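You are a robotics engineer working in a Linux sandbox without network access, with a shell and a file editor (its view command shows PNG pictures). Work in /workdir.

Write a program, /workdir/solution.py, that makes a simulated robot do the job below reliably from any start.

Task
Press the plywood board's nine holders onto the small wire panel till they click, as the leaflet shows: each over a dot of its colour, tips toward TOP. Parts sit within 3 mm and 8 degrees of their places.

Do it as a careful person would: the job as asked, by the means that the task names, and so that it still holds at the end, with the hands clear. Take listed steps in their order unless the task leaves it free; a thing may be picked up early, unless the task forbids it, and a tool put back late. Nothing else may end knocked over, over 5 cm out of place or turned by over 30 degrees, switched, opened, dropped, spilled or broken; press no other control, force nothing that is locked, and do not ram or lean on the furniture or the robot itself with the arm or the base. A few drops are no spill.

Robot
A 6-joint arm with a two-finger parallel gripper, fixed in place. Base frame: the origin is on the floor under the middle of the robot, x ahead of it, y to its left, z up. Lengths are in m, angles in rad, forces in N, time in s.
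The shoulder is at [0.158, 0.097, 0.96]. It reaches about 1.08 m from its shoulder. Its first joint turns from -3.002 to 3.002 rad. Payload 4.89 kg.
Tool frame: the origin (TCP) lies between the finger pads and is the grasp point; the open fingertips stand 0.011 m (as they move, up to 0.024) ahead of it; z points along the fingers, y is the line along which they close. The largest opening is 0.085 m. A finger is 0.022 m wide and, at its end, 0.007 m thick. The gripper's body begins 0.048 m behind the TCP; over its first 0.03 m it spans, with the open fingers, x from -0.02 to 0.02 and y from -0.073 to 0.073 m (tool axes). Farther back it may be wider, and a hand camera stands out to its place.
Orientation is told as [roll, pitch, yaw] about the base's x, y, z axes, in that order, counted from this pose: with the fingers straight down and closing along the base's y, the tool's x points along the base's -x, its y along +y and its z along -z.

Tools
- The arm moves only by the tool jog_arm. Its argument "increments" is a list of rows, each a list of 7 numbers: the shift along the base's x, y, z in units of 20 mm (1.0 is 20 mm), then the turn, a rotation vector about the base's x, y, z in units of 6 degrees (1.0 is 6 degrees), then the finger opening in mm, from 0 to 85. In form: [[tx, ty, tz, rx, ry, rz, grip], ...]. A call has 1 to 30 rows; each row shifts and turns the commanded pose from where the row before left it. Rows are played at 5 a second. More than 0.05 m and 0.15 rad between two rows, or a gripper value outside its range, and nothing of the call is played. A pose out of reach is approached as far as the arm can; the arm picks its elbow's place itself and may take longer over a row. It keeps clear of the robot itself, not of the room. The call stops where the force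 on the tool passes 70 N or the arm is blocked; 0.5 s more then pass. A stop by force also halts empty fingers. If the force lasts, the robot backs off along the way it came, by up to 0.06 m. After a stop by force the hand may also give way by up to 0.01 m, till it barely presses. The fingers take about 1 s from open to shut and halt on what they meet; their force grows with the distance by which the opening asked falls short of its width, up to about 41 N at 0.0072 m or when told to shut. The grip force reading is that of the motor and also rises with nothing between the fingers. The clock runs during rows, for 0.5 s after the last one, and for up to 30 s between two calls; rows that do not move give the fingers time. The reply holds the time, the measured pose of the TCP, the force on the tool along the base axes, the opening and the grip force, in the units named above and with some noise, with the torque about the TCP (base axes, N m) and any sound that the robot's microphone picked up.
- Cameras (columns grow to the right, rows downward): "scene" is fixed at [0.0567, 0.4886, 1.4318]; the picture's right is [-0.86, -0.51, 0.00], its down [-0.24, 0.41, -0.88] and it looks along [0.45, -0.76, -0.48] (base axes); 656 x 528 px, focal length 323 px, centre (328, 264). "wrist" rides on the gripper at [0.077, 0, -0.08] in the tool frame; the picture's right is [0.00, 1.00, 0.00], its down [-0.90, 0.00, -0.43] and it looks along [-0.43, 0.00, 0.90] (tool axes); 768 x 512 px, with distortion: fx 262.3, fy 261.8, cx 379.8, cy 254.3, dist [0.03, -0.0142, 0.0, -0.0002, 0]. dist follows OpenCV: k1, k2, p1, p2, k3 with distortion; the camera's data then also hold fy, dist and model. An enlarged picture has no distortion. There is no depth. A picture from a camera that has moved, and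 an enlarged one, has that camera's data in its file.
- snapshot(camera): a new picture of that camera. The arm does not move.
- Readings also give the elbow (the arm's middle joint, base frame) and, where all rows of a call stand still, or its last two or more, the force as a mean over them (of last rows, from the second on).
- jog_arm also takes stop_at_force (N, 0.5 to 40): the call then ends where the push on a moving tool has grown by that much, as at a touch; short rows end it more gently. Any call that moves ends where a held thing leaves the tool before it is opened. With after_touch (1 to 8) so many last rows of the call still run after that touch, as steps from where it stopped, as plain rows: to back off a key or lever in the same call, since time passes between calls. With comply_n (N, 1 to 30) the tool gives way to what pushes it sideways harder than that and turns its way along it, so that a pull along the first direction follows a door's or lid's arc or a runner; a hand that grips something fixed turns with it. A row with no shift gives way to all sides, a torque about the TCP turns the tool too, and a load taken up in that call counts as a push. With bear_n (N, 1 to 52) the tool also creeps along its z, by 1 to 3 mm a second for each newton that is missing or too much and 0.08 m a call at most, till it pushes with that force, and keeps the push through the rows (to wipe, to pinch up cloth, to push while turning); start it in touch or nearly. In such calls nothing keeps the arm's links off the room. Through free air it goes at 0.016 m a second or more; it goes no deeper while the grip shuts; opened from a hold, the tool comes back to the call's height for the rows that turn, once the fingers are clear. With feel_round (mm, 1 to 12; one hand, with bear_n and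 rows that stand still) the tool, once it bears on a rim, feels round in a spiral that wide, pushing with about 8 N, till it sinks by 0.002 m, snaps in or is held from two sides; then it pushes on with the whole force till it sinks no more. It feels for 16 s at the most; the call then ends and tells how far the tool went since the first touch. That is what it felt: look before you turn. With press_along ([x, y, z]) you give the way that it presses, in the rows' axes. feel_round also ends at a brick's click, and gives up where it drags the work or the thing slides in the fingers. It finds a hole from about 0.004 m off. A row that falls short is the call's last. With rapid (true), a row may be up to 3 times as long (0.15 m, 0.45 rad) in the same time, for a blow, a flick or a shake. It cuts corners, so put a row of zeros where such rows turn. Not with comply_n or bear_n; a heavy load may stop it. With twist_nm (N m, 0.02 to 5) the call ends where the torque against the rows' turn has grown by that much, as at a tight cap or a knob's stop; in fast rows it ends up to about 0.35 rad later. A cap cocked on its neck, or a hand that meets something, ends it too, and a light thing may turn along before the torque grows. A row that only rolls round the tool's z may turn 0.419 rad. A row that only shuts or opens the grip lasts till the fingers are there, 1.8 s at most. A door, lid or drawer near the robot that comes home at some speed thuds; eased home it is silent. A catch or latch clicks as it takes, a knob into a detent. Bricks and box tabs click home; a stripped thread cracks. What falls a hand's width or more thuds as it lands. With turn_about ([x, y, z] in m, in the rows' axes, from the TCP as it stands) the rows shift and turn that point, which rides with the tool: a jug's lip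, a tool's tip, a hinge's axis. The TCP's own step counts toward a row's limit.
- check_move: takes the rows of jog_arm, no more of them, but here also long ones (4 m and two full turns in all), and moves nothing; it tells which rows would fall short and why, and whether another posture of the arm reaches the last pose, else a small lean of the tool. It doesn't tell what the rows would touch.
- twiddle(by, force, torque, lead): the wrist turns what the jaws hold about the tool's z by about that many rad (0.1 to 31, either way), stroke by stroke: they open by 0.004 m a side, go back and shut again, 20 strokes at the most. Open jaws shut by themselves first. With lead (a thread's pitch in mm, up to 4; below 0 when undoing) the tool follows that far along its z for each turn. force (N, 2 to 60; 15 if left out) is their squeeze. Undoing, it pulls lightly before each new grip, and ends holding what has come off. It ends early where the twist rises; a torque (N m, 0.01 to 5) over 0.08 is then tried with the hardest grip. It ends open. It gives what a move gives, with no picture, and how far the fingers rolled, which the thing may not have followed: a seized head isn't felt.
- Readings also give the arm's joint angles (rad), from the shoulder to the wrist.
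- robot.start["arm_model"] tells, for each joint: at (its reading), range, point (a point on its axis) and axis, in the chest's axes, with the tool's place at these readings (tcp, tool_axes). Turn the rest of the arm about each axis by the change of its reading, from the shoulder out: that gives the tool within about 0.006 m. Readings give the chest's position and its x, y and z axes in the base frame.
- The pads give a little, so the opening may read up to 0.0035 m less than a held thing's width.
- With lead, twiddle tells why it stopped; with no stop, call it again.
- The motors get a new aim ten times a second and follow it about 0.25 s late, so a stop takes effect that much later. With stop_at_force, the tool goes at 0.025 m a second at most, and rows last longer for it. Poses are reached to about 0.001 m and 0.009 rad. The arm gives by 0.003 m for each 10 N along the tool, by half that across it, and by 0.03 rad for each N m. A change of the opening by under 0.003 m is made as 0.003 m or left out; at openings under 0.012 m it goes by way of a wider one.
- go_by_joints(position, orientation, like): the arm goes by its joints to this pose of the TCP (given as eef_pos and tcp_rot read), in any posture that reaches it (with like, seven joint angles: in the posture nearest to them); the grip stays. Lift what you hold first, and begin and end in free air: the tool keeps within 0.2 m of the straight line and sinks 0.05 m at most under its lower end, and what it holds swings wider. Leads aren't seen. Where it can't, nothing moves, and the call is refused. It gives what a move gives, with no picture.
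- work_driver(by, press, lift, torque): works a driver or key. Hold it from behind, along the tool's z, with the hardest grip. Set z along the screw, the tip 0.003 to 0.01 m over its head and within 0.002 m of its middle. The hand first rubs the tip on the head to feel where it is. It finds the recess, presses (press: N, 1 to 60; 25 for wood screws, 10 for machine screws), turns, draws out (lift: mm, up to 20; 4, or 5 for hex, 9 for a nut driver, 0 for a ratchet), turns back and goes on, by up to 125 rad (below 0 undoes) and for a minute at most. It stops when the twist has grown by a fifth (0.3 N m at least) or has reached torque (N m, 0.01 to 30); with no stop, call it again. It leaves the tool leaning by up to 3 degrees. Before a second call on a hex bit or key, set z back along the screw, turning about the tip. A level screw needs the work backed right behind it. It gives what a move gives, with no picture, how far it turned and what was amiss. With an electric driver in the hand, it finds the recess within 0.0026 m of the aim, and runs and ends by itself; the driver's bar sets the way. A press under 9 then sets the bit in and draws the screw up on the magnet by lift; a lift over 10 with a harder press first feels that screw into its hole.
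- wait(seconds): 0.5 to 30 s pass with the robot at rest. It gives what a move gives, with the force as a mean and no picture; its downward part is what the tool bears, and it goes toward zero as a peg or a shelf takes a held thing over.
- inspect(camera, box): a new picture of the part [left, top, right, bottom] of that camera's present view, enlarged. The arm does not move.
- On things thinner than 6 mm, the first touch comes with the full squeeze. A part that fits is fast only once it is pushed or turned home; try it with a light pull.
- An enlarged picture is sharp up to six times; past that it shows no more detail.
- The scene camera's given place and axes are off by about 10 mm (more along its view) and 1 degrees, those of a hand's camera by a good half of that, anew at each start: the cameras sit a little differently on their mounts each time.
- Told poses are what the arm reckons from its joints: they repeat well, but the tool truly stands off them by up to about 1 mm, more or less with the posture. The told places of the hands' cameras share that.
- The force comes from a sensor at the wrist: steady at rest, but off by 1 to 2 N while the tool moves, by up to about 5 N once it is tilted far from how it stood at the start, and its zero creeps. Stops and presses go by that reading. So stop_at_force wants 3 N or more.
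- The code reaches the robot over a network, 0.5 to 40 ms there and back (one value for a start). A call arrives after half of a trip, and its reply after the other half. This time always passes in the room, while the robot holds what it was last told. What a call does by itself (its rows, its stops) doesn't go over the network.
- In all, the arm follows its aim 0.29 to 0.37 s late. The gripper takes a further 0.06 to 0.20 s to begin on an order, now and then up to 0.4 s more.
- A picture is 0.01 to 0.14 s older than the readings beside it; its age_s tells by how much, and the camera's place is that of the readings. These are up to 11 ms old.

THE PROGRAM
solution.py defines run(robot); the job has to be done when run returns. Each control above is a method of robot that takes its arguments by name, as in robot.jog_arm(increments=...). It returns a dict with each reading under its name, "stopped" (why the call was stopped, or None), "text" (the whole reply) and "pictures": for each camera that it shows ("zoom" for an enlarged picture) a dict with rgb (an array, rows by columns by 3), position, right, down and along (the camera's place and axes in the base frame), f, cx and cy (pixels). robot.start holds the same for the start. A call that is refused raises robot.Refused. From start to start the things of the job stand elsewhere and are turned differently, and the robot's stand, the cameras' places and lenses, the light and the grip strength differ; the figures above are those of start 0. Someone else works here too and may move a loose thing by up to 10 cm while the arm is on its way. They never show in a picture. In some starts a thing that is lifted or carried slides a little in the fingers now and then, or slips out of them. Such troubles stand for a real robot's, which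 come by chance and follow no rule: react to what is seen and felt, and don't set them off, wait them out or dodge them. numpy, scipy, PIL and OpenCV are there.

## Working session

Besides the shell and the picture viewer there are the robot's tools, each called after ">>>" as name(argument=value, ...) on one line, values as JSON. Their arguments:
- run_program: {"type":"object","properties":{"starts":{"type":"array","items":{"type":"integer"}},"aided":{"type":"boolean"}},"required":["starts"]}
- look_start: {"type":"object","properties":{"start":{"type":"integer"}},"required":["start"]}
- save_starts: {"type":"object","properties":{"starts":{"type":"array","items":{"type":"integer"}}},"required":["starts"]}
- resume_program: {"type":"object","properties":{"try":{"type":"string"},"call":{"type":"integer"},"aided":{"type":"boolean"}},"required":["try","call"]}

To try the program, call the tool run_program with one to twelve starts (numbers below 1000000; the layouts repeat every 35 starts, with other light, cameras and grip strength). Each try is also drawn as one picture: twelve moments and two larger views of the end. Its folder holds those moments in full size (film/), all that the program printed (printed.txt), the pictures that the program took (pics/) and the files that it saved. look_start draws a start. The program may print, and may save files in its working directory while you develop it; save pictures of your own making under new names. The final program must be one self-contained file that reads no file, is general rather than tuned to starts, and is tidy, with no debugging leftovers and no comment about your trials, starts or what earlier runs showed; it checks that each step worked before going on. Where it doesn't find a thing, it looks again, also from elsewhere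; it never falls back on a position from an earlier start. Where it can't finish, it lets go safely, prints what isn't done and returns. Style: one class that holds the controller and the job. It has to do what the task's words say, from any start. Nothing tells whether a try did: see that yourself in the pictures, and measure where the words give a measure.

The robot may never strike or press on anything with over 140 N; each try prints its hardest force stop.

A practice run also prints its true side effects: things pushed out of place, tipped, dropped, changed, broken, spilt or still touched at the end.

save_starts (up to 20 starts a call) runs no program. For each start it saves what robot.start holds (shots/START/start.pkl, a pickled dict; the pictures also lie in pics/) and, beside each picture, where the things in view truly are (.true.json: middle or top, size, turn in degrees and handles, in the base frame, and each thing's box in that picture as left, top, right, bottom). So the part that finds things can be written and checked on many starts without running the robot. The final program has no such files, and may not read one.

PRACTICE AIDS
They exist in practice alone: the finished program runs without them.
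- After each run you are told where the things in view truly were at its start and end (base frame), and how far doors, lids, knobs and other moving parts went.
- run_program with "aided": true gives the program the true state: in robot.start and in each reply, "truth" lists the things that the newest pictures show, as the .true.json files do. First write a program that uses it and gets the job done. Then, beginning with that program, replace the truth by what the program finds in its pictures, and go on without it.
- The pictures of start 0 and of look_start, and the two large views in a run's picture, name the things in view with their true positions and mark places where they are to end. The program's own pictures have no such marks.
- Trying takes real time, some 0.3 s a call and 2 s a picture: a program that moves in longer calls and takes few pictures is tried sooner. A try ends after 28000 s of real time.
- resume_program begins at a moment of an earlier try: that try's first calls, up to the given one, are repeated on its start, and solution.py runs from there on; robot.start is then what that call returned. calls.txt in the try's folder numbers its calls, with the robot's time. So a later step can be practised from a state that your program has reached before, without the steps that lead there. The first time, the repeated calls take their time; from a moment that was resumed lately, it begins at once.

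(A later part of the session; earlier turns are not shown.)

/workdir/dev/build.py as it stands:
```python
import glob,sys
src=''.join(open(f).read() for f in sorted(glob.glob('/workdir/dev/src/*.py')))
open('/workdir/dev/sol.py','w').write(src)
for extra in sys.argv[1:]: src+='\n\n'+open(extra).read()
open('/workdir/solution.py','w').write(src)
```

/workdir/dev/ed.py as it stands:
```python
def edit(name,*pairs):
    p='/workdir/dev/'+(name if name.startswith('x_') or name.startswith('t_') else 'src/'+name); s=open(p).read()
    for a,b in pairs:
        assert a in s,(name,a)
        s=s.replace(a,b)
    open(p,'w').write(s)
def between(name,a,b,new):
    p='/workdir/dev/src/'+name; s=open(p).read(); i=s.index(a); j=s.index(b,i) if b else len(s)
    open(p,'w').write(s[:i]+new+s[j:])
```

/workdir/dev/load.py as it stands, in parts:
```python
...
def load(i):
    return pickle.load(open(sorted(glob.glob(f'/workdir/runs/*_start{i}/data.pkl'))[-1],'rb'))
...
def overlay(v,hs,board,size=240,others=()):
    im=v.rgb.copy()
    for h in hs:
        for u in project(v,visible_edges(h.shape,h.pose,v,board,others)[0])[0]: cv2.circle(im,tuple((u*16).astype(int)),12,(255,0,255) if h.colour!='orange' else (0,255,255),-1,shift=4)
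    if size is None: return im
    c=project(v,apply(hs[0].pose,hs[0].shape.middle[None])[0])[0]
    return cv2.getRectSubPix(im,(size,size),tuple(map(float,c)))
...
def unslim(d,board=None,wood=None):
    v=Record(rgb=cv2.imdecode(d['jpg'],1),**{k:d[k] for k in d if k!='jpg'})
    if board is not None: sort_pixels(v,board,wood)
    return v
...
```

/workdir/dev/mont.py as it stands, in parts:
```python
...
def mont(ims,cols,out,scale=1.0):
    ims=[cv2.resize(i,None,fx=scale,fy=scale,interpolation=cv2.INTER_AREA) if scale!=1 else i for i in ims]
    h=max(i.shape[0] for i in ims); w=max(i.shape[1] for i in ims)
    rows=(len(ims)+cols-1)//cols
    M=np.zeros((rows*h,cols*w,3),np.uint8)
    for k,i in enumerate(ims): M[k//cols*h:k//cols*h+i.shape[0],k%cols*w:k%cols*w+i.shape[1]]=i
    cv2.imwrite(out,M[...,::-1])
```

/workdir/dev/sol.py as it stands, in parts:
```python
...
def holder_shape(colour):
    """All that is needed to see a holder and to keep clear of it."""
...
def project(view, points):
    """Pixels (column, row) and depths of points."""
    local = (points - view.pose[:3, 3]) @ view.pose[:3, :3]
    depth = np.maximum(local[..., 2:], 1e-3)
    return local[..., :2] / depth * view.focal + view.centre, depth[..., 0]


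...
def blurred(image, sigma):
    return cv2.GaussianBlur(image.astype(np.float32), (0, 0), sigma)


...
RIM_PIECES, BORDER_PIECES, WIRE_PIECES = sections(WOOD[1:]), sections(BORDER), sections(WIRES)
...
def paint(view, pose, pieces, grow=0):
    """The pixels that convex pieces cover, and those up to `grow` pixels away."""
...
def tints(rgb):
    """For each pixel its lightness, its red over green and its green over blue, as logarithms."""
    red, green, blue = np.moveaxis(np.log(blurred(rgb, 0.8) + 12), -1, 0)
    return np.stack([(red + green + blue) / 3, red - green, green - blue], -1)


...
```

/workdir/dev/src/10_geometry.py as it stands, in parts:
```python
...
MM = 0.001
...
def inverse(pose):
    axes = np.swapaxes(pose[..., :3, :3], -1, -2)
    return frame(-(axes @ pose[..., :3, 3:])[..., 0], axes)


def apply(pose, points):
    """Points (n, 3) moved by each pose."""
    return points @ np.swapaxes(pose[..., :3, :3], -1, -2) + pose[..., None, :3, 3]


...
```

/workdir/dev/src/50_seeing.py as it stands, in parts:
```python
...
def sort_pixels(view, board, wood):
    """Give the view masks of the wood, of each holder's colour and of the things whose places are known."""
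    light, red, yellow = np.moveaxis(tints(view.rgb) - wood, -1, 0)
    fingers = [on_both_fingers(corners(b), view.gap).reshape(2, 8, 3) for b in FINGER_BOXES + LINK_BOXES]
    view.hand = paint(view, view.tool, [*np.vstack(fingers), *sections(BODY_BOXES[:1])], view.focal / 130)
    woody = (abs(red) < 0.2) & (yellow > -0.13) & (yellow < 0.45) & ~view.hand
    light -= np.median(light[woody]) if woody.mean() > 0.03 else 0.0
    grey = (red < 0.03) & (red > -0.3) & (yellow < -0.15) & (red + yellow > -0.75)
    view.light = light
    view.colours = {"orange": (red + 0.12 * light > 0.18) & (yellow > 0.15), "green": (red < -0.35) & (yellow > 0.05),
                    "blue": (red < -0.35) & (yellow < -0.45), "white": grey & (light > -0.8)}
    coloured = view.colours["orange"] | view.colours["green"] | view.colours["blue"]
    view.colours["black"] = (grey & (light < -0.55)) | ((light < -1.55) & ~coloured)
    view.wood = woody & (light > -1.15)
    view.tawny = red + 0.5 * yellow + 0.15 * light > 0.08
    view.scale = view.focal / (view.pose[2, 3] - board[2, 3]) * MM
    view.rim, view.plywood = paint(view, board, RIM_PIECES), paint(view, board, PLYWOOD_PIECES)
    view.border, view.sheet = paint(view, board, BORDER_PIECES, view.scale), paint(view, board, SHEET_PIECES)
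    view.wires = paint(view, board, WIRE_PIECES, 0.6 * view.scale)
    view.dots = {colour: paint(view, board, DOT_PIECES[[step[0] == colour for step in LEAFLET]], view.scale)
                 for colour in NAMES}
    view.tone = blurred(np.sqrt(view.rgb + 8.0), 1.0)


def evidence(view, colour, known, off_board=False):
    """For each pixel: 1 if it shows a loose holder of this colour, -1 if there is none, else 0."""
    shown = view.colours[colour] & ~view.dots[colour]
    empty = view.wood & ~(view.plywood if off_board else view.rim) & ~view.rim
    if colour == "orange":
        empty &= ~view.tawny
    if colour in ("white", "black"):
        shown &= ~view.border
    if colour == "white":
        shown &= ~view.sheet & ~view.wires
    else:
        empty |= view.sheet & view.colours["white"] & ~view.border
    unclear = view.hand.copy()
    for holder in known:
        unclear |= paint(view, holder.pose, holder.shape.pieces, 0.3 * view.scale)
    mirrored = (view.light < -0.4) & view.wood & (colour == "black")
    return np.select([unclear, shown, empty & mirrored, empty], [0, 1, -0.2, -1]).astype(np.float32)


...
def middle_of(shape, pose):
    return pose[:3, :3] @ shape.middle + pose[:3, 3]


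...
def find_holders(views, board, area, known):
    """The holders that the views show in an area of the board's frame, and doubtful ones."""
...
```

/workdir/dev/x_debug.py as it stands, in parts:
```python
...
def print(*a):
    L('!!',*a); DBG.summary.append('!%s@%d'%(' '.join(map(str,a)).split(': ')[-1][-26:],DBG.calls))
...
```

>>> run_program(starts=[0,2,4,5,6,7], aided=true)

```text
start 0: the program ran to its end; ended at 527 s after 253 calls; force stops 0; side effects: none; picture: runs/012_start0/film.png
truly, at the start (base frame, m): caliper sleeve middle [0.725, 0.212, 0.878], turned -104.0 degrees; pliers fork middle [0.638, -0.12, 0.872], turned 10.0 degrees; long clip hook middle [0.82, 0.208, 0.877], turned -120.0 degrees; long clip hook middle [0.688, -0.316, 0.873], turned -25.0 degrees; pen loop middle [0.76, -0.215, 0.878], turned 79.0 degrees; pen loop middle [0.867, 0.192, 0.869], turned 169.0 degrees; short clip hook middle [0.867, 0.157, 0.869], turned 91.0 degrees; short clip hook middle [0.867, -0.214, 0.869], turned 85.0 degrees; short clip hook middle [0.715, -0.282, 0.878], turned 116.0 degrees; small wire panel middle [0.751, -0.02, 0.879], turned -90.0 degrees
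truly, at the end (base frame, m): caliper sleeve middle [0.769, -0.071, 0.88], turned 27.0 degrees; pliers fork middle [0.8, -0.14, 0.886], turned -136.0 degrees; long clip hook middle [0.82, 0.208, 0.877], turned -120.0 degrees; long clip hook middle [0.76, 0.038, 0.886], turned -97.0 degrees; pen loop middle [0.766, 0.072, 0.878], turned -169.0 degrees; short clip hook middle [0.73, -0.02, 0.886], turned 89.0 degrees; short clip hook middle [0.693, 0.113, 0.883], turned -8.0 degrees; filament scrap middle [0.933, -0.328, 0.861], turned -60.0 degrees; bench scale middle [1.015, -0.2, 0.869], turned -90.0 degrees; printer file button middle [1.002, -0.494, 0.889], slid to -0.0 (shut 0.0, open 0.002); printer heat button middle [1.002, -0.526, 0.889], slid to -0.0 (shut 0.0, open 0.002); printer print button middle [1.002, -0.558, 0.889], slid to -0.0 (shut 0.0, open 0.002); print bed middle [1.12, -0.5, 0.933], slid to -0.0 (shut -0.032, open 0.032); tool panel leaflet middle [0.805, -0.57, 0.993], turned -110.0 degrees; printer carriage middle [1.14, -0.483, 0.923], slid to -0.0 (shut -0.055, open 0.03); small filament printer middle [1.129, -0.5, 1.03], turned -90.0 degrees
truly, parts that move: bench scale tare button slides from 0 (shut) to 2 (open) mm: -0 at the start, -0 to -0 on the way, -0 at the end; print bed slides from -32 (shut) to 32 (open) mm: -0 at the start, -0 to -0 on the way, -0 at the end; printer carriage slides from -55 (shut) to 30 (open) mm: -0 at the start, -0 to -0 on the way, -0 at the end; print head slides from 0 (shut) to 100 (open) mm: 90 at the start, 90 to 90 on the way, 90 at the end; printer file button slides from 0 (shut) to 2 (open) mm: -0 at the start, -0 to -0 on the way, -0 at the end; printer heat button slides from 0 (shut)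 to 2 (open) mm: -0 at the start, -0 to -0 on the way, -0 at the end; printer print button slides from 0 (shut) to 2 (open) mm: -0 at the start, -0 to -0 on the way, -0 at the end
seated 0 real 601 calls 253 whiu greu whil blau blul oral

start 2: the program ran to its end; ended at 486 s after 237 calls; force stops 0; side effects: wp white6 on the floor; picture: runs/012_start2/film.png
truly, at the start (base frame, m): caliper sleeve middle [0.653, 0.248, 0.878], turned 145.0 degrees; pliers fork middle [0.592, -0.062, 0.873], turned 35.0 degrees; long clip hook middle [0.773, 0.184, 0.877], turned 78.0 degrees; long clip hook middle [0.677, -0.272, 0.877], turned 56.0 degrees; pen loop middle [0.696, -0.203, 0.878], turned 136.0 degrees; pen loop middle [0.594, 0.252, 0.869], turned 177.0 degrees; short clip hook middle [0.711, 0.177, 0.878], turned 136.0 degrees; short clip hook middle [0.593, -0.211, 0.869], turned -86.0 degrees; short clip hook middle [0.816, -0.293, 0.869], turned 96.0 degrees
truly, at the end (base frame, m): caliper sleeve middle [0.724, -0.079, 0.881], turned 114.0 degrees; pliers fork middle [0.636, -0.221, 0.878], turned -112.0 degrees; long clip hook middle [0.773, 0.184, 0.877], turned 78.0 degrees; long clip hook middle [0.724, 0.081, 0.883], turned -173.0 degrees; pen loop middle [0.762, 0.083, 0.885], turned -96.0 degrees; pen loop middle [0.594, 0.252, 0.869], turned 177.0 degrees; short clip hook middle [0.685, -0.102, 0.881], turned 58.0 degrees; short clip hook middle [0.816, -0.293, 0.869], turned 96.0 degrees; bench scale tare button middle [0.879, -0.255, 0.879], slid to -0.0 (shut 0.0, open 0.002); bench scale middle [0.965, -0.2, 0.869], turned -90.0 degrees; filament scrap middle [0.883, -0.328, 0.861], turned -60.0 degrees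; printed hook middle [0.881, -0.016, 0.864], turned -140.0 degrees; small wire panel middle [0.701, -0.02, 0.879], turned -90.0 degrees; tool panel project board middle [0.705, -0.02, 0.876], turned -90.0 degrees; printed test cube middle [0.96, -0.035, 0.87], turned -75.0 degrees; thick printed peg middle [0.855, 0.055, 0.875], turned -90.0 degrees
truly, parts that move: bench scale tare button slides from 0 (shut) to 2 (open) mm: -0 at the start, -0 to -0 on the way, -0 at the end; print bed slides from -32 (shut) to 32 (open) mm: -0 at the start, -0 to -0 on the way, -0 at the end
seated 0 real 577 calls 237 whiu greu whiu blau whil bluu oral !PARK@188

start 4: the program ran to its end; ended at 513 s after 254 calls; force stops 0; side effects: none; picture: runs/012_start4/film.png
truly, at the start (base frame, m): caliper sleeve middle [0.927, 0.298, 0.869], turned -123.0 degrees; pliers fork middle [0.772, -0.144, 0.878], turned -55.0 degrees; long clip hook middle [0.69, 0.319, 0.874], turned -180.0 degrees; long clip hook middle [0.743, -0.103, 0.877], turned -177.0 degrees; pen loop middle [0.823, -0.139, 0.878], turned 38.0 degrees; pen loop middle [0.7, 0.444, 0.869], turned 160.0 degrees; short clip hook middle [0.814, 0.318, 0.878], turned -35.0 degrees; short clip hook middle [0.785, -0.049, 0.878], turned 71.0 degrees; short clip hook middle [0.805, -0.102, 0.885], turned 0.0 degrees; small wire panel middle [0.801, 0.13, 0.879], turned -90.0 degrees; tool panel project board middle [0.805, 0.13, 0.876], turned -90.0 degrees
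truly, at the end (base frame, m): caliper sleeve middle [0.845, 0.37, 0.878], turned -95.0 degrees; pliers fork middle [0.859, -0.006, 0.889], turned 47.0 degrees; long clip hook middle [0.735, 0.339, 0.897], turned 177.0 degrees; long clip hook middle [0.743, -0.103, 0.877], turned -177.0 degrees; pen loop middle [0.823, -0.139, 0.878], turned 38.0 degrees; pen loop middle [0.85, 0.234, 0.884], turned -180.0 degrees; short clip hook middle [0.722, 0.016, 0.881], turned -99.0 degrees; short clip hook middle [0.741, 0.12, 0.882], turned -170.0 degrees; short clip hook middle [0.781, 0.255, 0.885], turned -4.0 degrees; index card middle [0.98, 0.385, 0.861], turned -94.0 degrees; index card middle [0.985, 0.535, 0.861], turned -87.0 degrees; printed peg middle [0.97, 0.255, 0.875], turned -90.0 degrees; index card middle [1.09, 0.53, 0.861], turned -97.0 degrees; printed base plate middle [1.085, 0.365, 0.866], turned -86.0 degrees; model wheel middle [0.997, 0.683, 0.863], turned -84.0 degrees; thick printed peg middle [0.955, 0.205, 0.875], turned -90.0 degrees
truly, parts that move: bench scale tare button slides from 0 (shut) to 2 (open) mm: -0 at the start, -0 to -0 on the way, -0 at the end; print bed slides from -32 (shut) to 32 (open) mm: -0 at the start, -0 to -0 on the way, -0 at the end; printer carriage slides from -55 (shut) to 30 (open) mm: -0 at the start, -0 to -0 on the way, -0 at the end; print head slides from 0 (shut) to 100 (open) mm: 90 at the start, 90 to 90 on the way, 90 at the end; printer file button slides from 0 (shut) to 2 (open) mm: -0 at the start, -0 to -0 on the way, -0 at the end; printer heat button slides from 0 (shut) to 2 (open) mm: -0 at the start, -0 to -0 on the way, -0 at the end; printer print button slides from 0 (shut) to 2 (open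) mm: -0 at the start, -0 to -0 on the way, -0 at the end
seated 0 real 597 calls 254 whiu greu !PARK@83 whiu blal !PARK@131 whil blul orau

start 5: the program ran to its end; ended at 428 s after 243 calls; force stops 0; side effects: none; picture: runs/012_start5/film.png
truly, at the start (base frame, m): caliper sleeve middle [0.574, -0.589, 0.869], turned 121.0 degrees; pliers fork middle [0.253, -0.754, 0.877], turned 133.0 degrees; long clip hook middle [0.509, -0.477, 0.877], turned -29.0 degrees; long clip hook middle [0.176, -0.658, 0.868], turned -130.0 degrees; pen loop middle [0.237, -0.875, 0.879], turned 50.0 degrees; pen loop middle [0.588, -0.465, 0.878], turned -166.0 degrees; short clip hook middle [0.651, -0.5, 0.869], turned 53.0 degrees; short clip hook middle [0.204, -0.77, 0.878], turned 123.0 degrees; short clip hook middle [0.153, -0.79, 0.878], turned -94.0 degrees
truly, at the end (base frame, m): caliper sleeve middle [0.349, -0.661, 0.881], turned -135.0 degrees; pliers fork middle [0.339, -0.72, 0.888], turned 138.0 degrees; long clip hook middle [0.394, -0.599, 0.886], turned 123.0 degrees; long clip hook middle [0.176, -0.658, 0.868], turned -130.0 degrees; pen loop middle [0.237, -0.875, 0.879], turned 50.0 degrees; pen loop middle [0.502, -0.564, 0.881], turned -103.0 degrees; short clip hook middle [0.267, -0.65, 0.883], turned -64.0 degrees; short clip hook middle [0.47, -0.541, 0.881], turned -147.0 degrees; short clip hook middle [0.365, -0.634, 0.88], turned 23.0 degrees; small wire panel middle [0.376, -0.616, 0.879], turned -135.0 degrees; tool panel project board middle [0.378, -0.619, 0.876], turned -135.0 degrees; bench scale tare button middle [0.335, -0.908, 0.879], slid to -0.0 (shut 0.0, open 0.002); printed hook middle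 [0.506, -0.74, 0.864], turned 175.0 degrees; thick printed peg middle [0.538, -0.672, 0.875], turned -135.0 degrees; tool panel leaflet middle [0.024, -1.043, 0.993], turned -155.0 degrees
truly, parts that move: bench scale tare button slides from 0 (shut) to 2 (open) mm: -0 at the start, -0 to -0 on the way, -0 at the end
seated 0 real 474 calls 243 whiu grel whil blal whil bluu oral

start 6: the program ran to its end; ended at 613 s after 295 calls; force stops 0; side effects: none; picture: runs/012_start6/film.png
truly, at the start (base frame, m): caliper sleeve middle [0.792, 0.22, 0.878], turned 160.0 degrees; pliers fork middle [0.829, -0.29, 0.877], turned 98.0 degrees; long clip hook middle [0.786, 0.292, 0.875], turned 81.0 degrees; long clip hook middle [0.92, -0.124, 0.868], turned 82.0 degrees; pen loop middle [0.741, -0.234, 0.878], turned -49.0 degrees; pen loop middle [0.875, 0.208, 0.878], turned -12.0 degrees; short clip hook middle [0.8, 0.26, 0.878], turned 50.0 degrees; short clip hook middle [0.787, -0.282, 0.878], turned 164.0 degrees; small wire panel middle [0.801, -0.02, 0.879], turned -90.0 degrees; tool panel project board middle [0.805, -0.02, 0.876], turned -90.0 degrees
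truly, at the end (base frame, m): caliper sleeve middle [0.817, -0.079, 0.882], turned 90.0 degrees; pliers fork middle [0.83, -0.127, 0.885], turned -95.0 degrees; long clip hook middle [0.863, 0.051, 0.886], turned 148.0 degrees; long clip hook middle [0.92, -0.124, 0.868], turned 82.0 degrees; pen loop middle [0.853, 0.101, 0.885], turned -41.0 degrees; pen loop middle [0.875, 0.208, 0.878], turned -12.0 degrees; short clip hook middle [0.78, -0.151, 0.883], turned 3.0 degrees; short clip hook middle [0.748, -0.038, 0.881], turned -59.0 degrees; short clip hook middle [0.771, -0.03, 0.889], turned -36.0 degrees; printed hook middle [0.981, -0.016, 0.864], turned -140.0 degrees; printed test cube middle [1.06, -0.035, 0.87], turned -75.0 degrees; bench scale tare button middle [0.979, -0.255, 0.879], slid to -0.0 (shut 0.0, open 0.002); bench scale middle [1.065, -0.2, 0.869], turned -90.0 degrees; small wire panel middle [0.801, -0.02, 0.879], turned -90.0 degrees; thick printed peg middle [0.955, 0.055, 0.875], turned -90.0 degrees; tool panel project board middle [0.805, -0.02, 0.876], turned -90.0 degrees
truly, parts that move: bench scale tare button slides from 0 (shut) to 2 (open) mm: -0 at the start, -0 to -0 on the way, -0 at the end; print bed slides from -32 (shut) to 32 (open) mm: -0 at the start, -0 to -0 on the way, -0 at the end; printer carriage slides from -55 (shut) to 30 (open) mm: -0 at the start, -0 to -0 on the way, -0 at the end
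seated 0 real 735 calls 295 whiu greu whiu blau whil bluu oral

start 7: the program ran to its end; ended at 510 s after 252 calls; force stops 0; side effects: none; picture: runs/012_start7/film.png
truly, at the start (base frame, m): caliper sleeve middle [0.854, 0.319, 0.878], turned 173.0 degrees; pliers fork middle [0.913, -0.167, 0.876], turned -91.0 degrees; long clip hook middle [0.699, 0.39, 0.868], turned 78.0 degrees; long clip hook middle [0.721, -0.199, 0.878], turned 170.0 degrees; pen loop middle [0.693, -0.149, 0.875], turned 79.0 degrees; pen loop middle [0.734, 0.294, 0.878], turned -99.0 degrees; short clip hook middle [0.781, 0.309, 0.878], turned 0.0 degrees; short clip hook middle [0.92, -0.011, 0.874], turned -119.0 degrees; short clip hook middle [0.806, -0.103, 0.878], turned -162.0 degrees; small wire panel middle [0.801, 0.08, 0.879], turned -90.0 degrees; tool panel project board middle [0.805, 0.08, 0.876], turned -90.0 degrees
truly, at the end (base frame, m): caliper sleeve middle [0.813, 0.021, 0.881], turned -90.0 degrees; pliers fork middle [0.814, -0.04, 0.89], turned 3.0 degrees; long clip hook middle [0.699, 0.39, 0.868], turned 78.0 degrees; long clip hook middle [0.853, 0.148, 0.884], turned -162.0 degrees; pen loop middle [0.733, -0.14, 0.886], turned 79.0 degrees; pen loop middle [0.734, 0.294, 0.878], turned -99.0 degrees; short clip hook middle [0.745, -0.002, 0.883], turned 163.0 degrees; short clip hook middle [0.744, 0.174, 0.882], turned -168.0 degrees; short clip hook middle [0.74, 0.071, 0.888], turned 180.0 degrees; index card middle [0.985, 0.485, 0.861], turned -87.0 degrees; index card middle [0.98, 0.335, 0.861], turned -94.0 degrees; index card middle [1.09, 0.48, 0.861], turned -97.0 degrees; printed peg middle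 [0.97, 0.205, 0.875], turned -90.0 degrees; printed base plate middle [1.085, 0.315, 0.866], turned -86.0 degrees; model wheel middle [0.997, 0.633, 0.863], turned -84.0 degrees; model kit runner middle [1.01, 0.66, 0.863], turned -84.0 degrees
truly, parts that move: bench scale tare button slides from 0 (shut) to 2 (open) mm: -0 at the start, -0 to -0 on the way, -0 at the end
seated 0 real 594 calls 252 whiu greu whiu blal whil bluu !PARK@179 orau
```

```bash
cd /workdir; for s in 0 2 4 5 6 7; do echo == $s; grep -B1 -E "^DROP" runs/012_start$s/log.txt | grep -v "^--" | sed -e 's/array//g; s/short clip hook/W/g; s/long clip hook/G/g; s/caliper sleeve/K/g; s/pen loop/B/g; s/pliers fork/O/g' | cut -c1-230; grep -E "Setback|Error" runs/012_start$s/log.txt | grep -v raise; done
```

```text
== 0
  look#3 call 75 [-114.  -38.   10.] 3 views: 
DROP white -114 -38 look 3 [('W', ([-176.,  116.,   -0.]), 90), ('W', ([-133.,  -58.,   14.]), 69)]
  look#5 call 100 [-53.  39.  10.] 3 views: green[-58   9  16] el13 az-97 s1.74
DROP green -53 39 look 5 [('G', ([-58.,   9.,  17.]), 76)]
  look#7 call 124 [-10. -29.  10.] 3 views: green[-58   9  16] el13 az-97 s1.74
DROP white -10 -29 look 7 [('G', ([-58.,   9.,  17.]), 76), ('W', ([  0., -21.,  17.]), 1)]
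  look#9 call 148 [62. 33. 10.] 3 views: black[51 18 10] el14 az-63 s1.55
DROP black 62 33 look 9 [('K', ([51., 18., 11.]), 77), ('O', ([ 100., -113.,    3.]), 90), ('W', ([  0., -21.,  17.]), 1)]
  look#11 call 174 [-115.   42.   10.] 3 views: green[-58   9  16] el13 az-97 s1.74 | blue[-93  15   9] el0 az10 s1.44
DROP blue -115 42 look 11 [('G', ([-58.,   9.,  17.]), 76), ('B', ([-92.,  15.,   9.]), 90), ('W', ([-176.,  116.,   -0.]), 90), ('W', ([-133.,  -58.,   14.]), 69)]
  look#13 call 198 [116.  40.  10.] 3 views: black[51 18 10] el14 az-63 s1.55 | orange[120  48  17] el21 az-138 s1.73
DROP orange 117 40 look 13 [('K', ([51., 18., 11.]), 77), ('O', ([120.,  49.,  17.]), 69)]
== 2
  look#3 call 76 [-58.  36.  10.] 3 views: green[-105   23   14] el14 az158 s1.80
DROP green -58 36 look 3 [('G', ([-105.,   24.,   16.]), 75)]
  look#5 call 100 [ -1. -45.  10.] 3 views: orange[  41 -109    3] el1 az33 s1.44
DROP white -1 -45 look 5 [('O', ([  42., -109.,    4.]), 88)]
  look#7 call 125 [59. 22. 10.] 3 views: black[60 23 12] el89 az153 s1.59
DROP black 59 22 look 7 [('K', ([59., 23., 12.]), 0), ('O', ([  42., -109.,    4.]), 88)]
  look#9 call 150 [ 98. -34.  10.] 3 views: black[60 23 12] el89 az153 s1.59
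DROP white 98 -34 look 9 [('K', ([59., 23., 12.]), 0), ('O', ([  42., -109.,    4.]), 88), ('W', ([ 82., -16.,  12.]), 76)]
  look#11 call 174 [-107.   40.   10.] 3 views: blue[-102   61   15] el31 az172 s1.85 | green[-100   23   14] el12 az-172 s1.56
DROP blue -107 40 look 11 [('G', ([-101.,   24.,   14.]), 78), ('B', ([-103.,   62.,   16.]), 58), ('W', ([-114., -376., -860.]), 90)]
<run_path>.Setback: the short clip hook is no longer where it was
<run_path>.Setback: no free way
== 4
  look#2 call 68 [-114.  -22.   10.] 3 views: 
DROP white -114 -22 look 2 [('K', ([-169.,  126.,   -0.]), 90), ('W', ([-125.,  -20.,   16.]), 0)]
  look#5 call 116 [  4. -38.  10.] 3 views: 
DROP white 4 -37 look 5 [('W', ([ 10., -60.,  13.]), 70)]
  look#8 call 163 [114. -45.  10.] 3 views: 
DROP white 114 -45 look 8 [('W', ([114., -78.,  12.]), 93)]
  look#10 call 187 [-109.   47.   10.] 3 views: blue[-104   48   14] el29 az179 s1.70
DROP blue -109 47 look 10 [('B', ([-105.,   49.,   15.]), 61), ('W', ([-125.,  -20.,   16.]), 0)]
  look#12 call 211 [112.  45.  10.] 3 views: orange[135  59  19] el27 az53 s1.74
DROP orange 113 45 look 12 [('O', ([135.,  59.,  20.]), 62), ('W', ([114., -78.,  12.]), 93)]
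<run_path>.Setback: no free way
<run_path>.Setback: no free way
== 5
  look#3 call 75 [-114.  -28.   10.] 3 views: 
DROP white -114 -28 look 3 [('K', ([-159.,  123.,   -1.]), 90), ('W', ([-120.,   15.,   11.]), 76)]
  look#5 call 99 [-60.  28.  10.] 3 views: green[-24   2  16] el19 az-101 s1.83
DROP green -60 28 look 5 [('G', ([-25.,   2.,  16.]), 70), ('W', ([-120.,   15.,   11.]), 76)]
  look#7 call 123 [  5. -32.  10.] 3 views: green[-25   2  16] el19 az-102 s1.80
DROP white 5 -32 look 7 [('G', ([-25.,   2.,  16.]), 70), ('W', ([20.,  6., 10.]), 81)]
  look#9 call 147 [52. 37. 10.] 3 views: black[51 14 12] el-89 az-160 s1.42
DROP black 52 37 look 9 [('K', ([51., 14., 11.]), 180), ('W', ([20.,  6., 10.]), 81)]
  look#11 call 171 [ 96. -39.  10.] 3 views: black[51 14 12] el-89 az-160 s1.42
DROP white 96 -39 look 11 [('K', ([51., 14., 11.]), 180), ('W', ([101., -52.,  13.]), 68)]
  look#13 call 195 [-116.   46.   10.] 3 views: blue[-125   54   11] el11 az-147 s1.67
DROP blue -116 45 look 13 [('B', ([-126.,   54.,   11.]), 79), ('W', ([-120.,   15.,   11.]), 76)]
  look#15 call 219 [106.  40.  10.] 3 views: black[51 14 12] el-89 az-160 s1.42 | orange[100  49  18] el0 az-177 s1.78
DROP orange 106 40 look 15 [('K', ([51., 14., 11.]), 180), ('O', ([100.,  48.,  18.]), 90), ('G', ([ 171., -111.,   -2.]), 96), ('W', ([101., -52.,  13.]), 68)]
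== 6
  look#3 call 84 [-41.  36.  10.] 3 views: green[-84  55  16] el0 az-176 s1.85
DROP green -41 36 look 3 [('G', ([-84.,  55.,  16.]), 90), ('W', ([ 18., -53.,  12.]), 110)]
  look#5 call 108 [  4. -41.  10.] 3 views: 
DROP white 4 -41 look 5 [('W', ([ 18., -53.,  12.]), 108), ('W', ([ 10., -30.,  20.]), 103)]
  look#7 call 132 [60. 35. 10.] 3 views: 
DROP black 60 35 look 7 [('K', ([59., 16., 13.]), 84), ('G', ([104., 119.,  -1.]), 96), ('W', ([ 18., -53.,  12.]), 108), ('W', ([ 10., -30.,  20.]), 103)]
  look#9 call 156 [108. -30.  10.] 3 views: black[59 15 13] el7 az-93 s1.45
DROP white 108 -30 look 9 [('K', ([59., 16., 13.]), 84), ('G', ([104., 119.,  -1.]), 96), ('W', ([131., -21.,  14.]), 65)]
  look#11 call 180 [-117.   37.   10.] 3 views: blue[-121   52   16] el21 az57 s1.77 | green[-71  62  16] el18 az148 s1.70
DROP blue -117 37 look 11 [('G', ([-71.,  62.,  17.]), 72), ('B', ([-121.,   52.,   16.]), 68)]
  look#13 call 205 [108.  41.  10.] 3 views: green[105 119  -2] el-6 az172 s1.59 | black[59 15 13] el7 az-93 s1.45 | orange[107  29  15] el-26 az-96 s1.74
DROP orange 108 41 look 13 [('K', ([59., 16., 13.]), 84), ('O', ([107.,  29.,  16.]), 116), ('G', ([104., 119.,  -1.]), 96), ('W', ([131., -21.,  14.]), 65)]
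<run_path>.Setback: the short clip hook slipped out of the fingers
== 7
  look#2 call 69 [-111.  -36.   10.] 3 views: 
DROP white -111 -36 look 2 [('W', ([-94., -56.,  13.]), 70)]
  look#4 call 93 [-51.  39.  10.] 3 views: green[-68  52  15] el14 az-162 s1.86
DROP green -51 39 look 4 [('G', ([-68.,  53.,  15.]), 76), ('W', ([-94., -56.,  13.]), 70)]
  look#6 call 117 [  8. -44.  10.] 3 views: 
DROP white 8 -44 look 6 [('W', ([  9., -61.,  19.]), 109)]
  look#8 call 141 [52. 37. 10.] 3 views: black[59 13 12] el-88 az67 s1.42
DROP black 52 37 look 8 [('K', ([59., 13., 12.]), 180), ('W', ([  9., -61.,  19.]), 109)]
  look#10 call 165 [ 99. -39.  10.] 3 views: black[59 13 12] el-88 az67 s1.42
DROP white 99 -39 look 10 [('K', ([59., 13., 12.]), 180), ('W', ([ 82., -55.,  14.]), 69)]
  look#13 call 211 [122.  30.  10.] 3 views: black[59 13 12] el-88 az67 s1.42 | orange[120  14  20] el39 az-89 s1.70
DROP orange 123 30 look 13 [('K', ([59., 13., 12.]), 180), ('O', ([120.,  14.,  21.]), 51), ('W', ([ 82., -55.,  14.]), 69)]
<run_path>.Setback: no free way
```

```bash
cd /workdir/dev; export OMP_NUM_THREADS=1 PYTHONPATH=.:$PYTHONPATH; cat mont.py; cat > t_white.py <<'E'
from load import *
CASES=[('012_start0',3,[-133,-58,14]),('012_start0',7,[0,-21,17]),('012_start2',9,[82,-16,12]),('012_start4',2,[-125,-20,16]),('012_start4',5,[10,-60,13]),('012_start4',8,[114,-78,12]),
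('012_start5',3,[-120,15,11]),('012_start5',7,[20,6,10]),('012_start5',11,[101,-52,13]),('012_start6',5,[10,-30,20]),('012_start6',9,[131,-21,14]),('012_start7',2,[-94,-56,13]),('012_start7',6,[9,-61,19]),('012_start7',10,[82,-55,14])]
def case(i):
    run,k,p=CASES[i]; D=pickle.load(open(f'/workdir/runs/{run}/k{k:03d}.pkl','rb'))
    vs=[unslim(v,D['board'],D['wood']) for v in D['views']]
    return D,vs,apply(D['board'],np.array([p])*MM)[0]
if __name__=='__main__':
    ims=[]
    for i in (0,1,2,4,7,8,9,11):
        D,vs,p=case(i)
        for v in vs: ims.append(cv2.getRectSubPix(v.rgb,(240,240),tuple(map(float,project(v,p)[0]))))
    cv2.imwrite('/workdir/v/m.png',np.vstack([np.hstack(ims[k:k+6]) for k in range(0,len(ims),6)])[...,::-1])
E
python3 t_white.py
```

```text
import cv2,numpy as np,pickle
def pic(path):
    r=pickle.load(open(path,'rb')); return list(r['pictures'].values())[0]
def mont(ims,cols,out,scale=1.0):
    ims=[cv2.resize(i,None,fx=scale,fy=scale,interpolation=cv2.INTER_AREA) if scale!=1 else i for i in ims]
    h=max(i.shape[0] for i in ims); w=max(i.shape[1] for i in ims)
    rows=(len(ims)+cols-1)//cols
    M=np.zeros((rows*h,cols*w,3),np.uint8)
    for k,i in enumerate(ims): M[k//cols*h:k//cols*h+i.shape[0],k%cols*w:k%cols*w+i.shape[1]]=i
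    cv2.imwrite(out,M[...,::-1])
```

View /workdir/v/m.png

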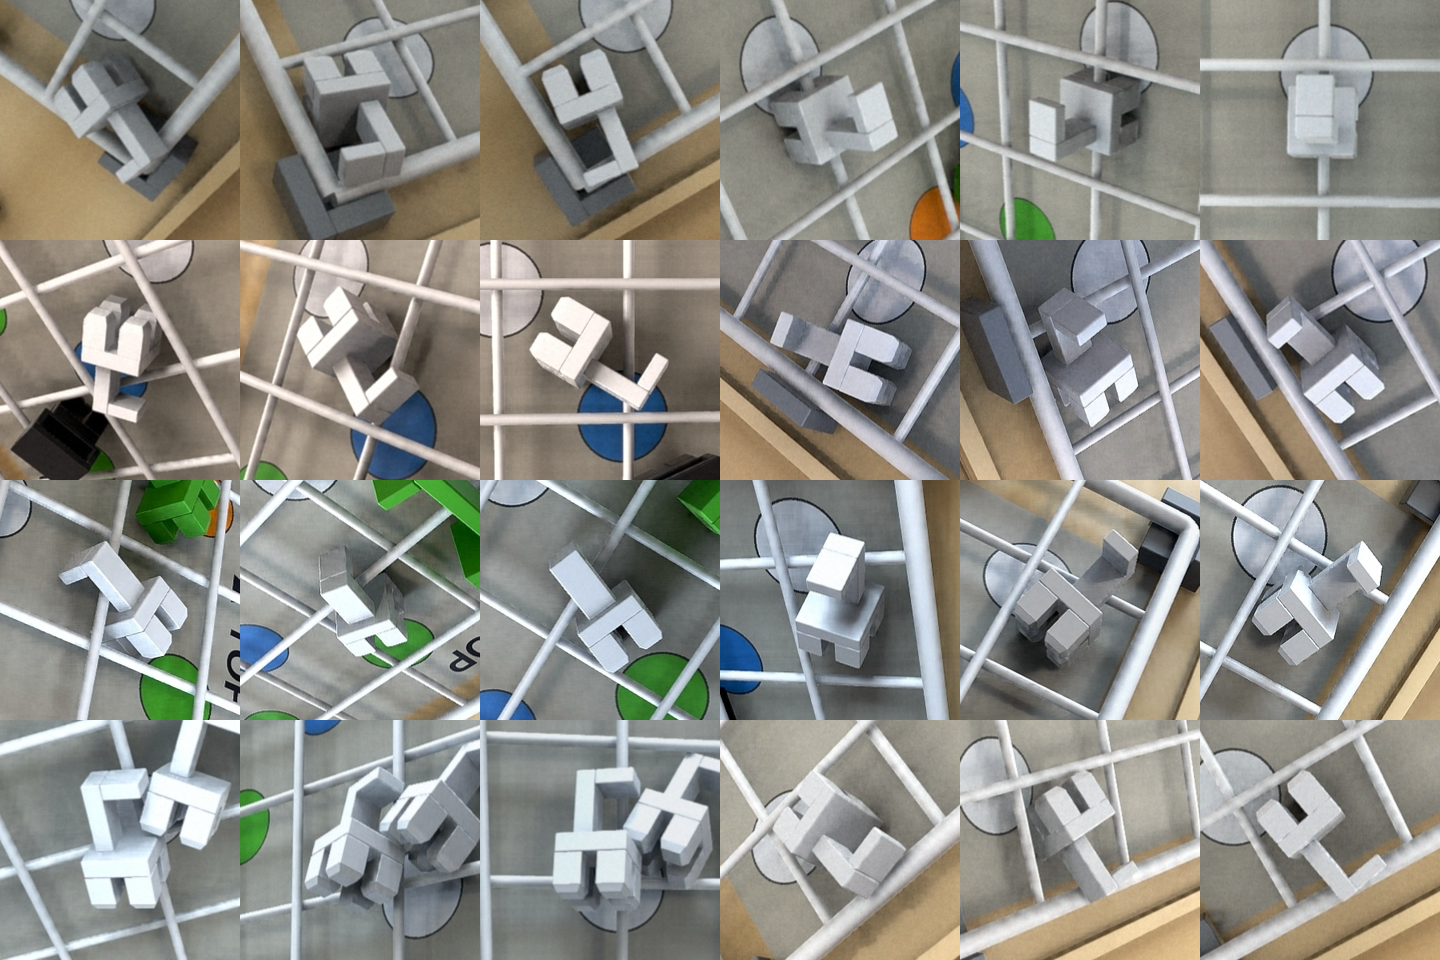

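```bash
cd /workdir/dev; export OMP_NUM_THREADS=1 PYTHONPATH=.:$PYTHONPATH; cat > /tmp/a.py <<'E'
from t_white import *
ims=[]
for i in (0,1,2,4,7,8,9,11):
    D,vs,p=case(i)
    for v in vs[:2]:
        t=tints(v.rgb); bare=v.sheet&~v.wires&~v.border&~v.hand&~np.any(list(v.dots.values()),0)
        s=np.median(t[bare],0); w=np.median(t[paint(v,D['board'],WIRE_PIECES)&~v.hand],0); print(i,s-D['wood'],w-s)
        d=t-s; c=tuple(map(float,project(v,p)[0]))
        ims.append(cv2.getRectSubPix(v.rgb,(240,240),c))
        ims.append(cv2.getRectSubPix(np.uint8(np.clip(128+d[...,0]*250,0,255)),(240,240),c)[...,None].repeat(3,2))
        ims.append(cv2.getRectSubPix(np.uint8(np.clip(128-blurred(d[...,1]+d[...,2],1)*900,0,255)),(240,240),c)[...,None].repeat(3,2))
mont(ims[:36],6,'/workdir/v/m.png')
E
python3 /tmp/a.py
```

```text
0 [-0.24 -0.13 -0.21] [ 0.28 -0.01 -0.07]
0 [-0.19 -0.11 -0.21] [ 0.13 -0.02 -0.06]
1 [-0.12 -0.12 -0.21] [ 0.18 -0.02 -0.06]
1 [-0.13 -0.12 -0.2 ] [ 0.2  -0.01 -0.06]
2 [-0.16 -0.11 -0.2 ] [ 0.32 -0.03 -0.07]
2 [-0.09 -0.11 -0.2 ] [ 0.24 -0.02 -0.07]
4 [-0.07 -0.13 -0.22] [ 0.25 -0.03 -0.05]
4 [-0.08 -0.14 -0.22] [ 0.21 -0.   -0.04]
7 [-0.09 -0.1  -0.18] [ 0.29 -0.02 -0.06]
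7 [ 0.   -0.13 -0.2 ] [ 0.16 -0.   -0.03]
8 [-0.24 -0.14 -0.22] [ 0.38 -0.02 -0.05]
8 [-0.11 -0.11 -0.2 ] [ 0.21 -0.02 -0.04]
9 [-0.07 -0.13 -0.2 ] [ 0.36 -0.01 -0.04]
9 [-0.08 -0.12 -0.19] [ 0.15 -0.01 -0.06]
11 [ 0.01 -0.12 -0.2 ] [ 0.27 -0.02 -0.07]
11 [ 0.04 -0.12 -0.21] [ 0.16 -0.01 -0.06]
```

View /workdir/v/m.png

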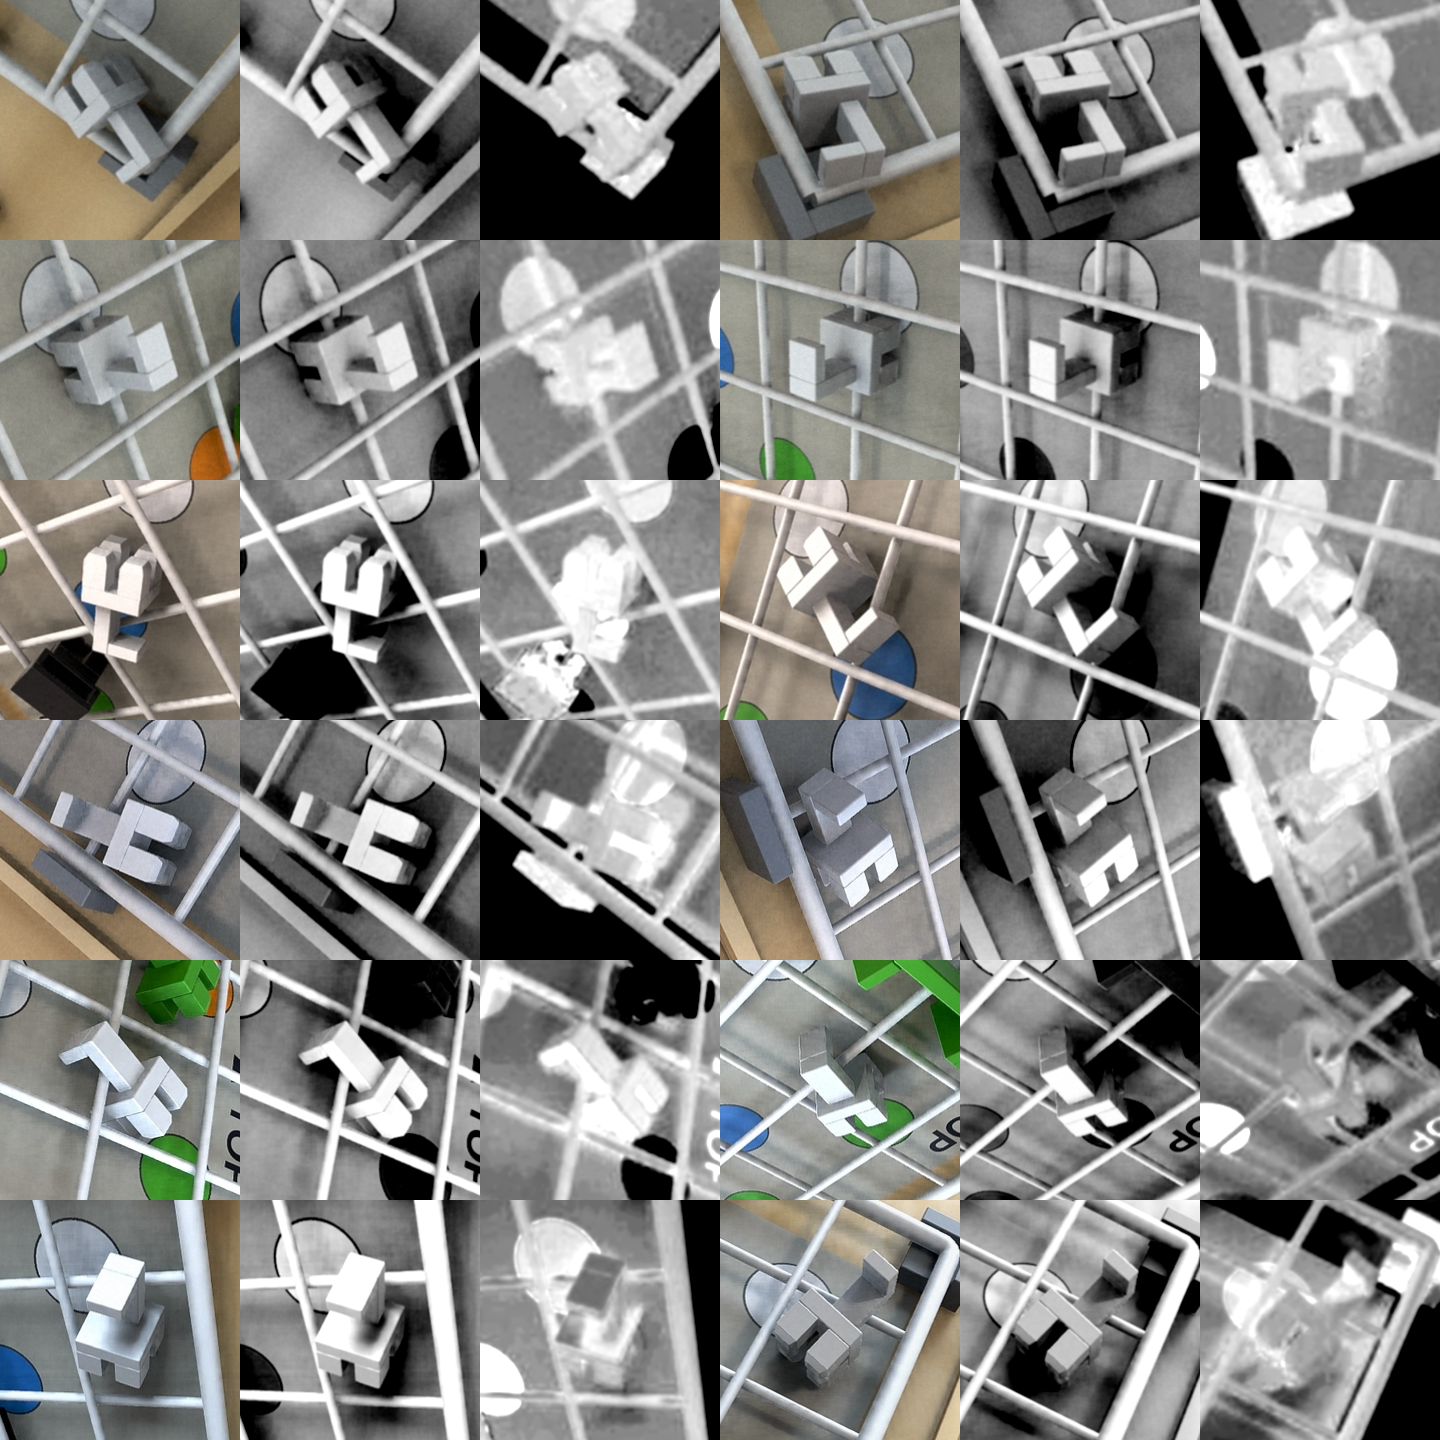

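```bash
cd /workdir/dev; export OMP_NUM_THREADS=1 PYTHONPATH=.:$PYTHONPATH; python3 - <<'E'
from ed import *
edit('50_seeing.py',
("""    view.tone = blurred(np.sqrt(view.rgb + 8.0), 1.0)
""","""    view.tone = blurred(np.sqrt(view.rgb + 8.0), 1.0)
    paleness = light - 3.5 * (red + yellow)
    bare = view.sheet & grey & ~view.wires & ~view.border & ~view.hand & ~np.any(list(view.dots.values()), axis=0)
    paleness -= np.median(paleness[bare]) if bare.mean() > 0.02 else 1.0
    view.pale, view.dull = paleness > 0.22, (paleness < 0.1) & (light > -0.5)
"""),
("""        shown &= ~view.sheet & ~view.wires
    else:
        empty |= view.sheet & view.colours["white"] & ~view.border
""","""        shown &= (view.pale | ~view.sheet) & ~view.wires
    empty |= view.sheet & view.colours["white"] & ~view.border & (view.dull & ~view.wires if colour == "white" else True)
    for other in ("orange", "green", "blue"):
        empty |= view.dots[other] & view.colours[other] & (other != colour)
"""))
E
python3 build.py x_debug.py 2>/dev/null || (cd ..; python3 dev/build.py dev/x_debug.py)
cat > /tmp/a.py <<'E'
from t_white import *
ims=[]
for i in range(len(CASES)):
    D,vs,p=case(i); b=D['board']; place=D['place']; t=time.time()
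    known=[H(*h) for h in D['before']['loose'] if np.linalg.norm(middle_of(holder_shape(h[0]),h[1])-place)>0.05]
    centre=apply(inverse(b),place[None])[0,:2]
    found,doubt=find_holders(vs,b,centre+[[-.075],[.075]],known)
    f=Record(board=b)
    print(i,CASES[i][2],'%.1fs'%(time.time()-t),[('%s'%h.colour,mm(f,middle_of(h.shape,h.pose)).round().tolist(),'%.2f %.2f'%(h.support,h.overlap)) for h in found],'DOUBT',[(h.colour,mm(f,middle_of(h.shape,h.pose)).round().tolist(),'%.2f %.2f'%(h.support,h.overlap)) for h in doubt if h.score>.6])
    w=[h for h in found+doubt if h.colour=='white']
    for v in vs[:2]:
        c=tuple(map(float,project(v,p)[0]))
        ims.append(cv2.getRectSubPix(overlay(v,w,b,None),(200,200),c)); ims.append(cv2.getRectSubPix(np.uint8(127+127*evidence(v,'white',[])),(200,200),c)[...,None].repeat(3,2))
mont(ims,8,'/workdir/v/m.png')
E
python3 /tmp/a.py
```

```text
0 [-133, -58, 14] 1.8s [] DOUBT [('white', [-133.0, -53.0, 12.0], '0.43 0.27')]
1 [0, -21, 17] 0.8s [] DOUBT [('white', [0.0, -21.0, 21.0], '0.46 0.34')]
2 [82, -16, 12] 2.1s [('white', [82.0, -16.0, 12.0], '0.85 0.70')] DOUBT []
3 [-125, -20, 16] 0.9s [('white', [-126.0, -20.0, 15.0], '0.84 0.55')] DOUBT []
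4 [10, -60, 13] 0.9s [('white', [9.0, -59.0, 13.0], '0.86 0.66')] DOUBT []
5 [114, -78, 12] 0.8s [('white', [115.0, -78.0, 12.0], '0.90 0.85')] DOUBT []
6 [-120, 15, 11] 0.9s [('white', [-120.0, 16.0, 12.0], '0.86 0.55')] DOUBT []
7 [20, 6, 10] 3.4s [('green', [-25.0, 2.0, 16.0], '0.85 0.94'), ('white', [20.0, 6.0, 11.0], '0.80 0.62')] DOUBT []
8 [101, -52, 13] 1.7s [('white', [21.0, 6.0, 10.0], '0.82 0.64'), ('white', [102.0, -52.0, 13.0], '0.82 0.54')] DOUBT []
9 [10, -30, 20] 1.9s [] DOUBT [('white', [19.0, -53.0, 13.0], '0.51 0.53'), ('white', [11.0, -30.0, 21.0], '0.51 0.45')]
10 [131, -21, 14] 2.4s [('white', [131.0, -21.0, 14.0], '0.82 0.71')] DOUBT [('white', [18.0, -55.0, 5.0], '0.49 0.62'), ('black', [56.0, 12.0, 14.0], '0.44 0.67')]
11 [-94, -56, 13] 0.9s [('white', [-94.0, -57.0, 13.0], '0.84 0.55')] DOUBT []
12 [9, -61, 19] 0.9s [('white', [9.0, -61.0, 19.0], '0.83 0.44')] DOUBT []
13 [82, -55, 14] 0.9s [('white', [82.0, -56.0, 13.0], '0.82 0.71')] DOUBT []
```

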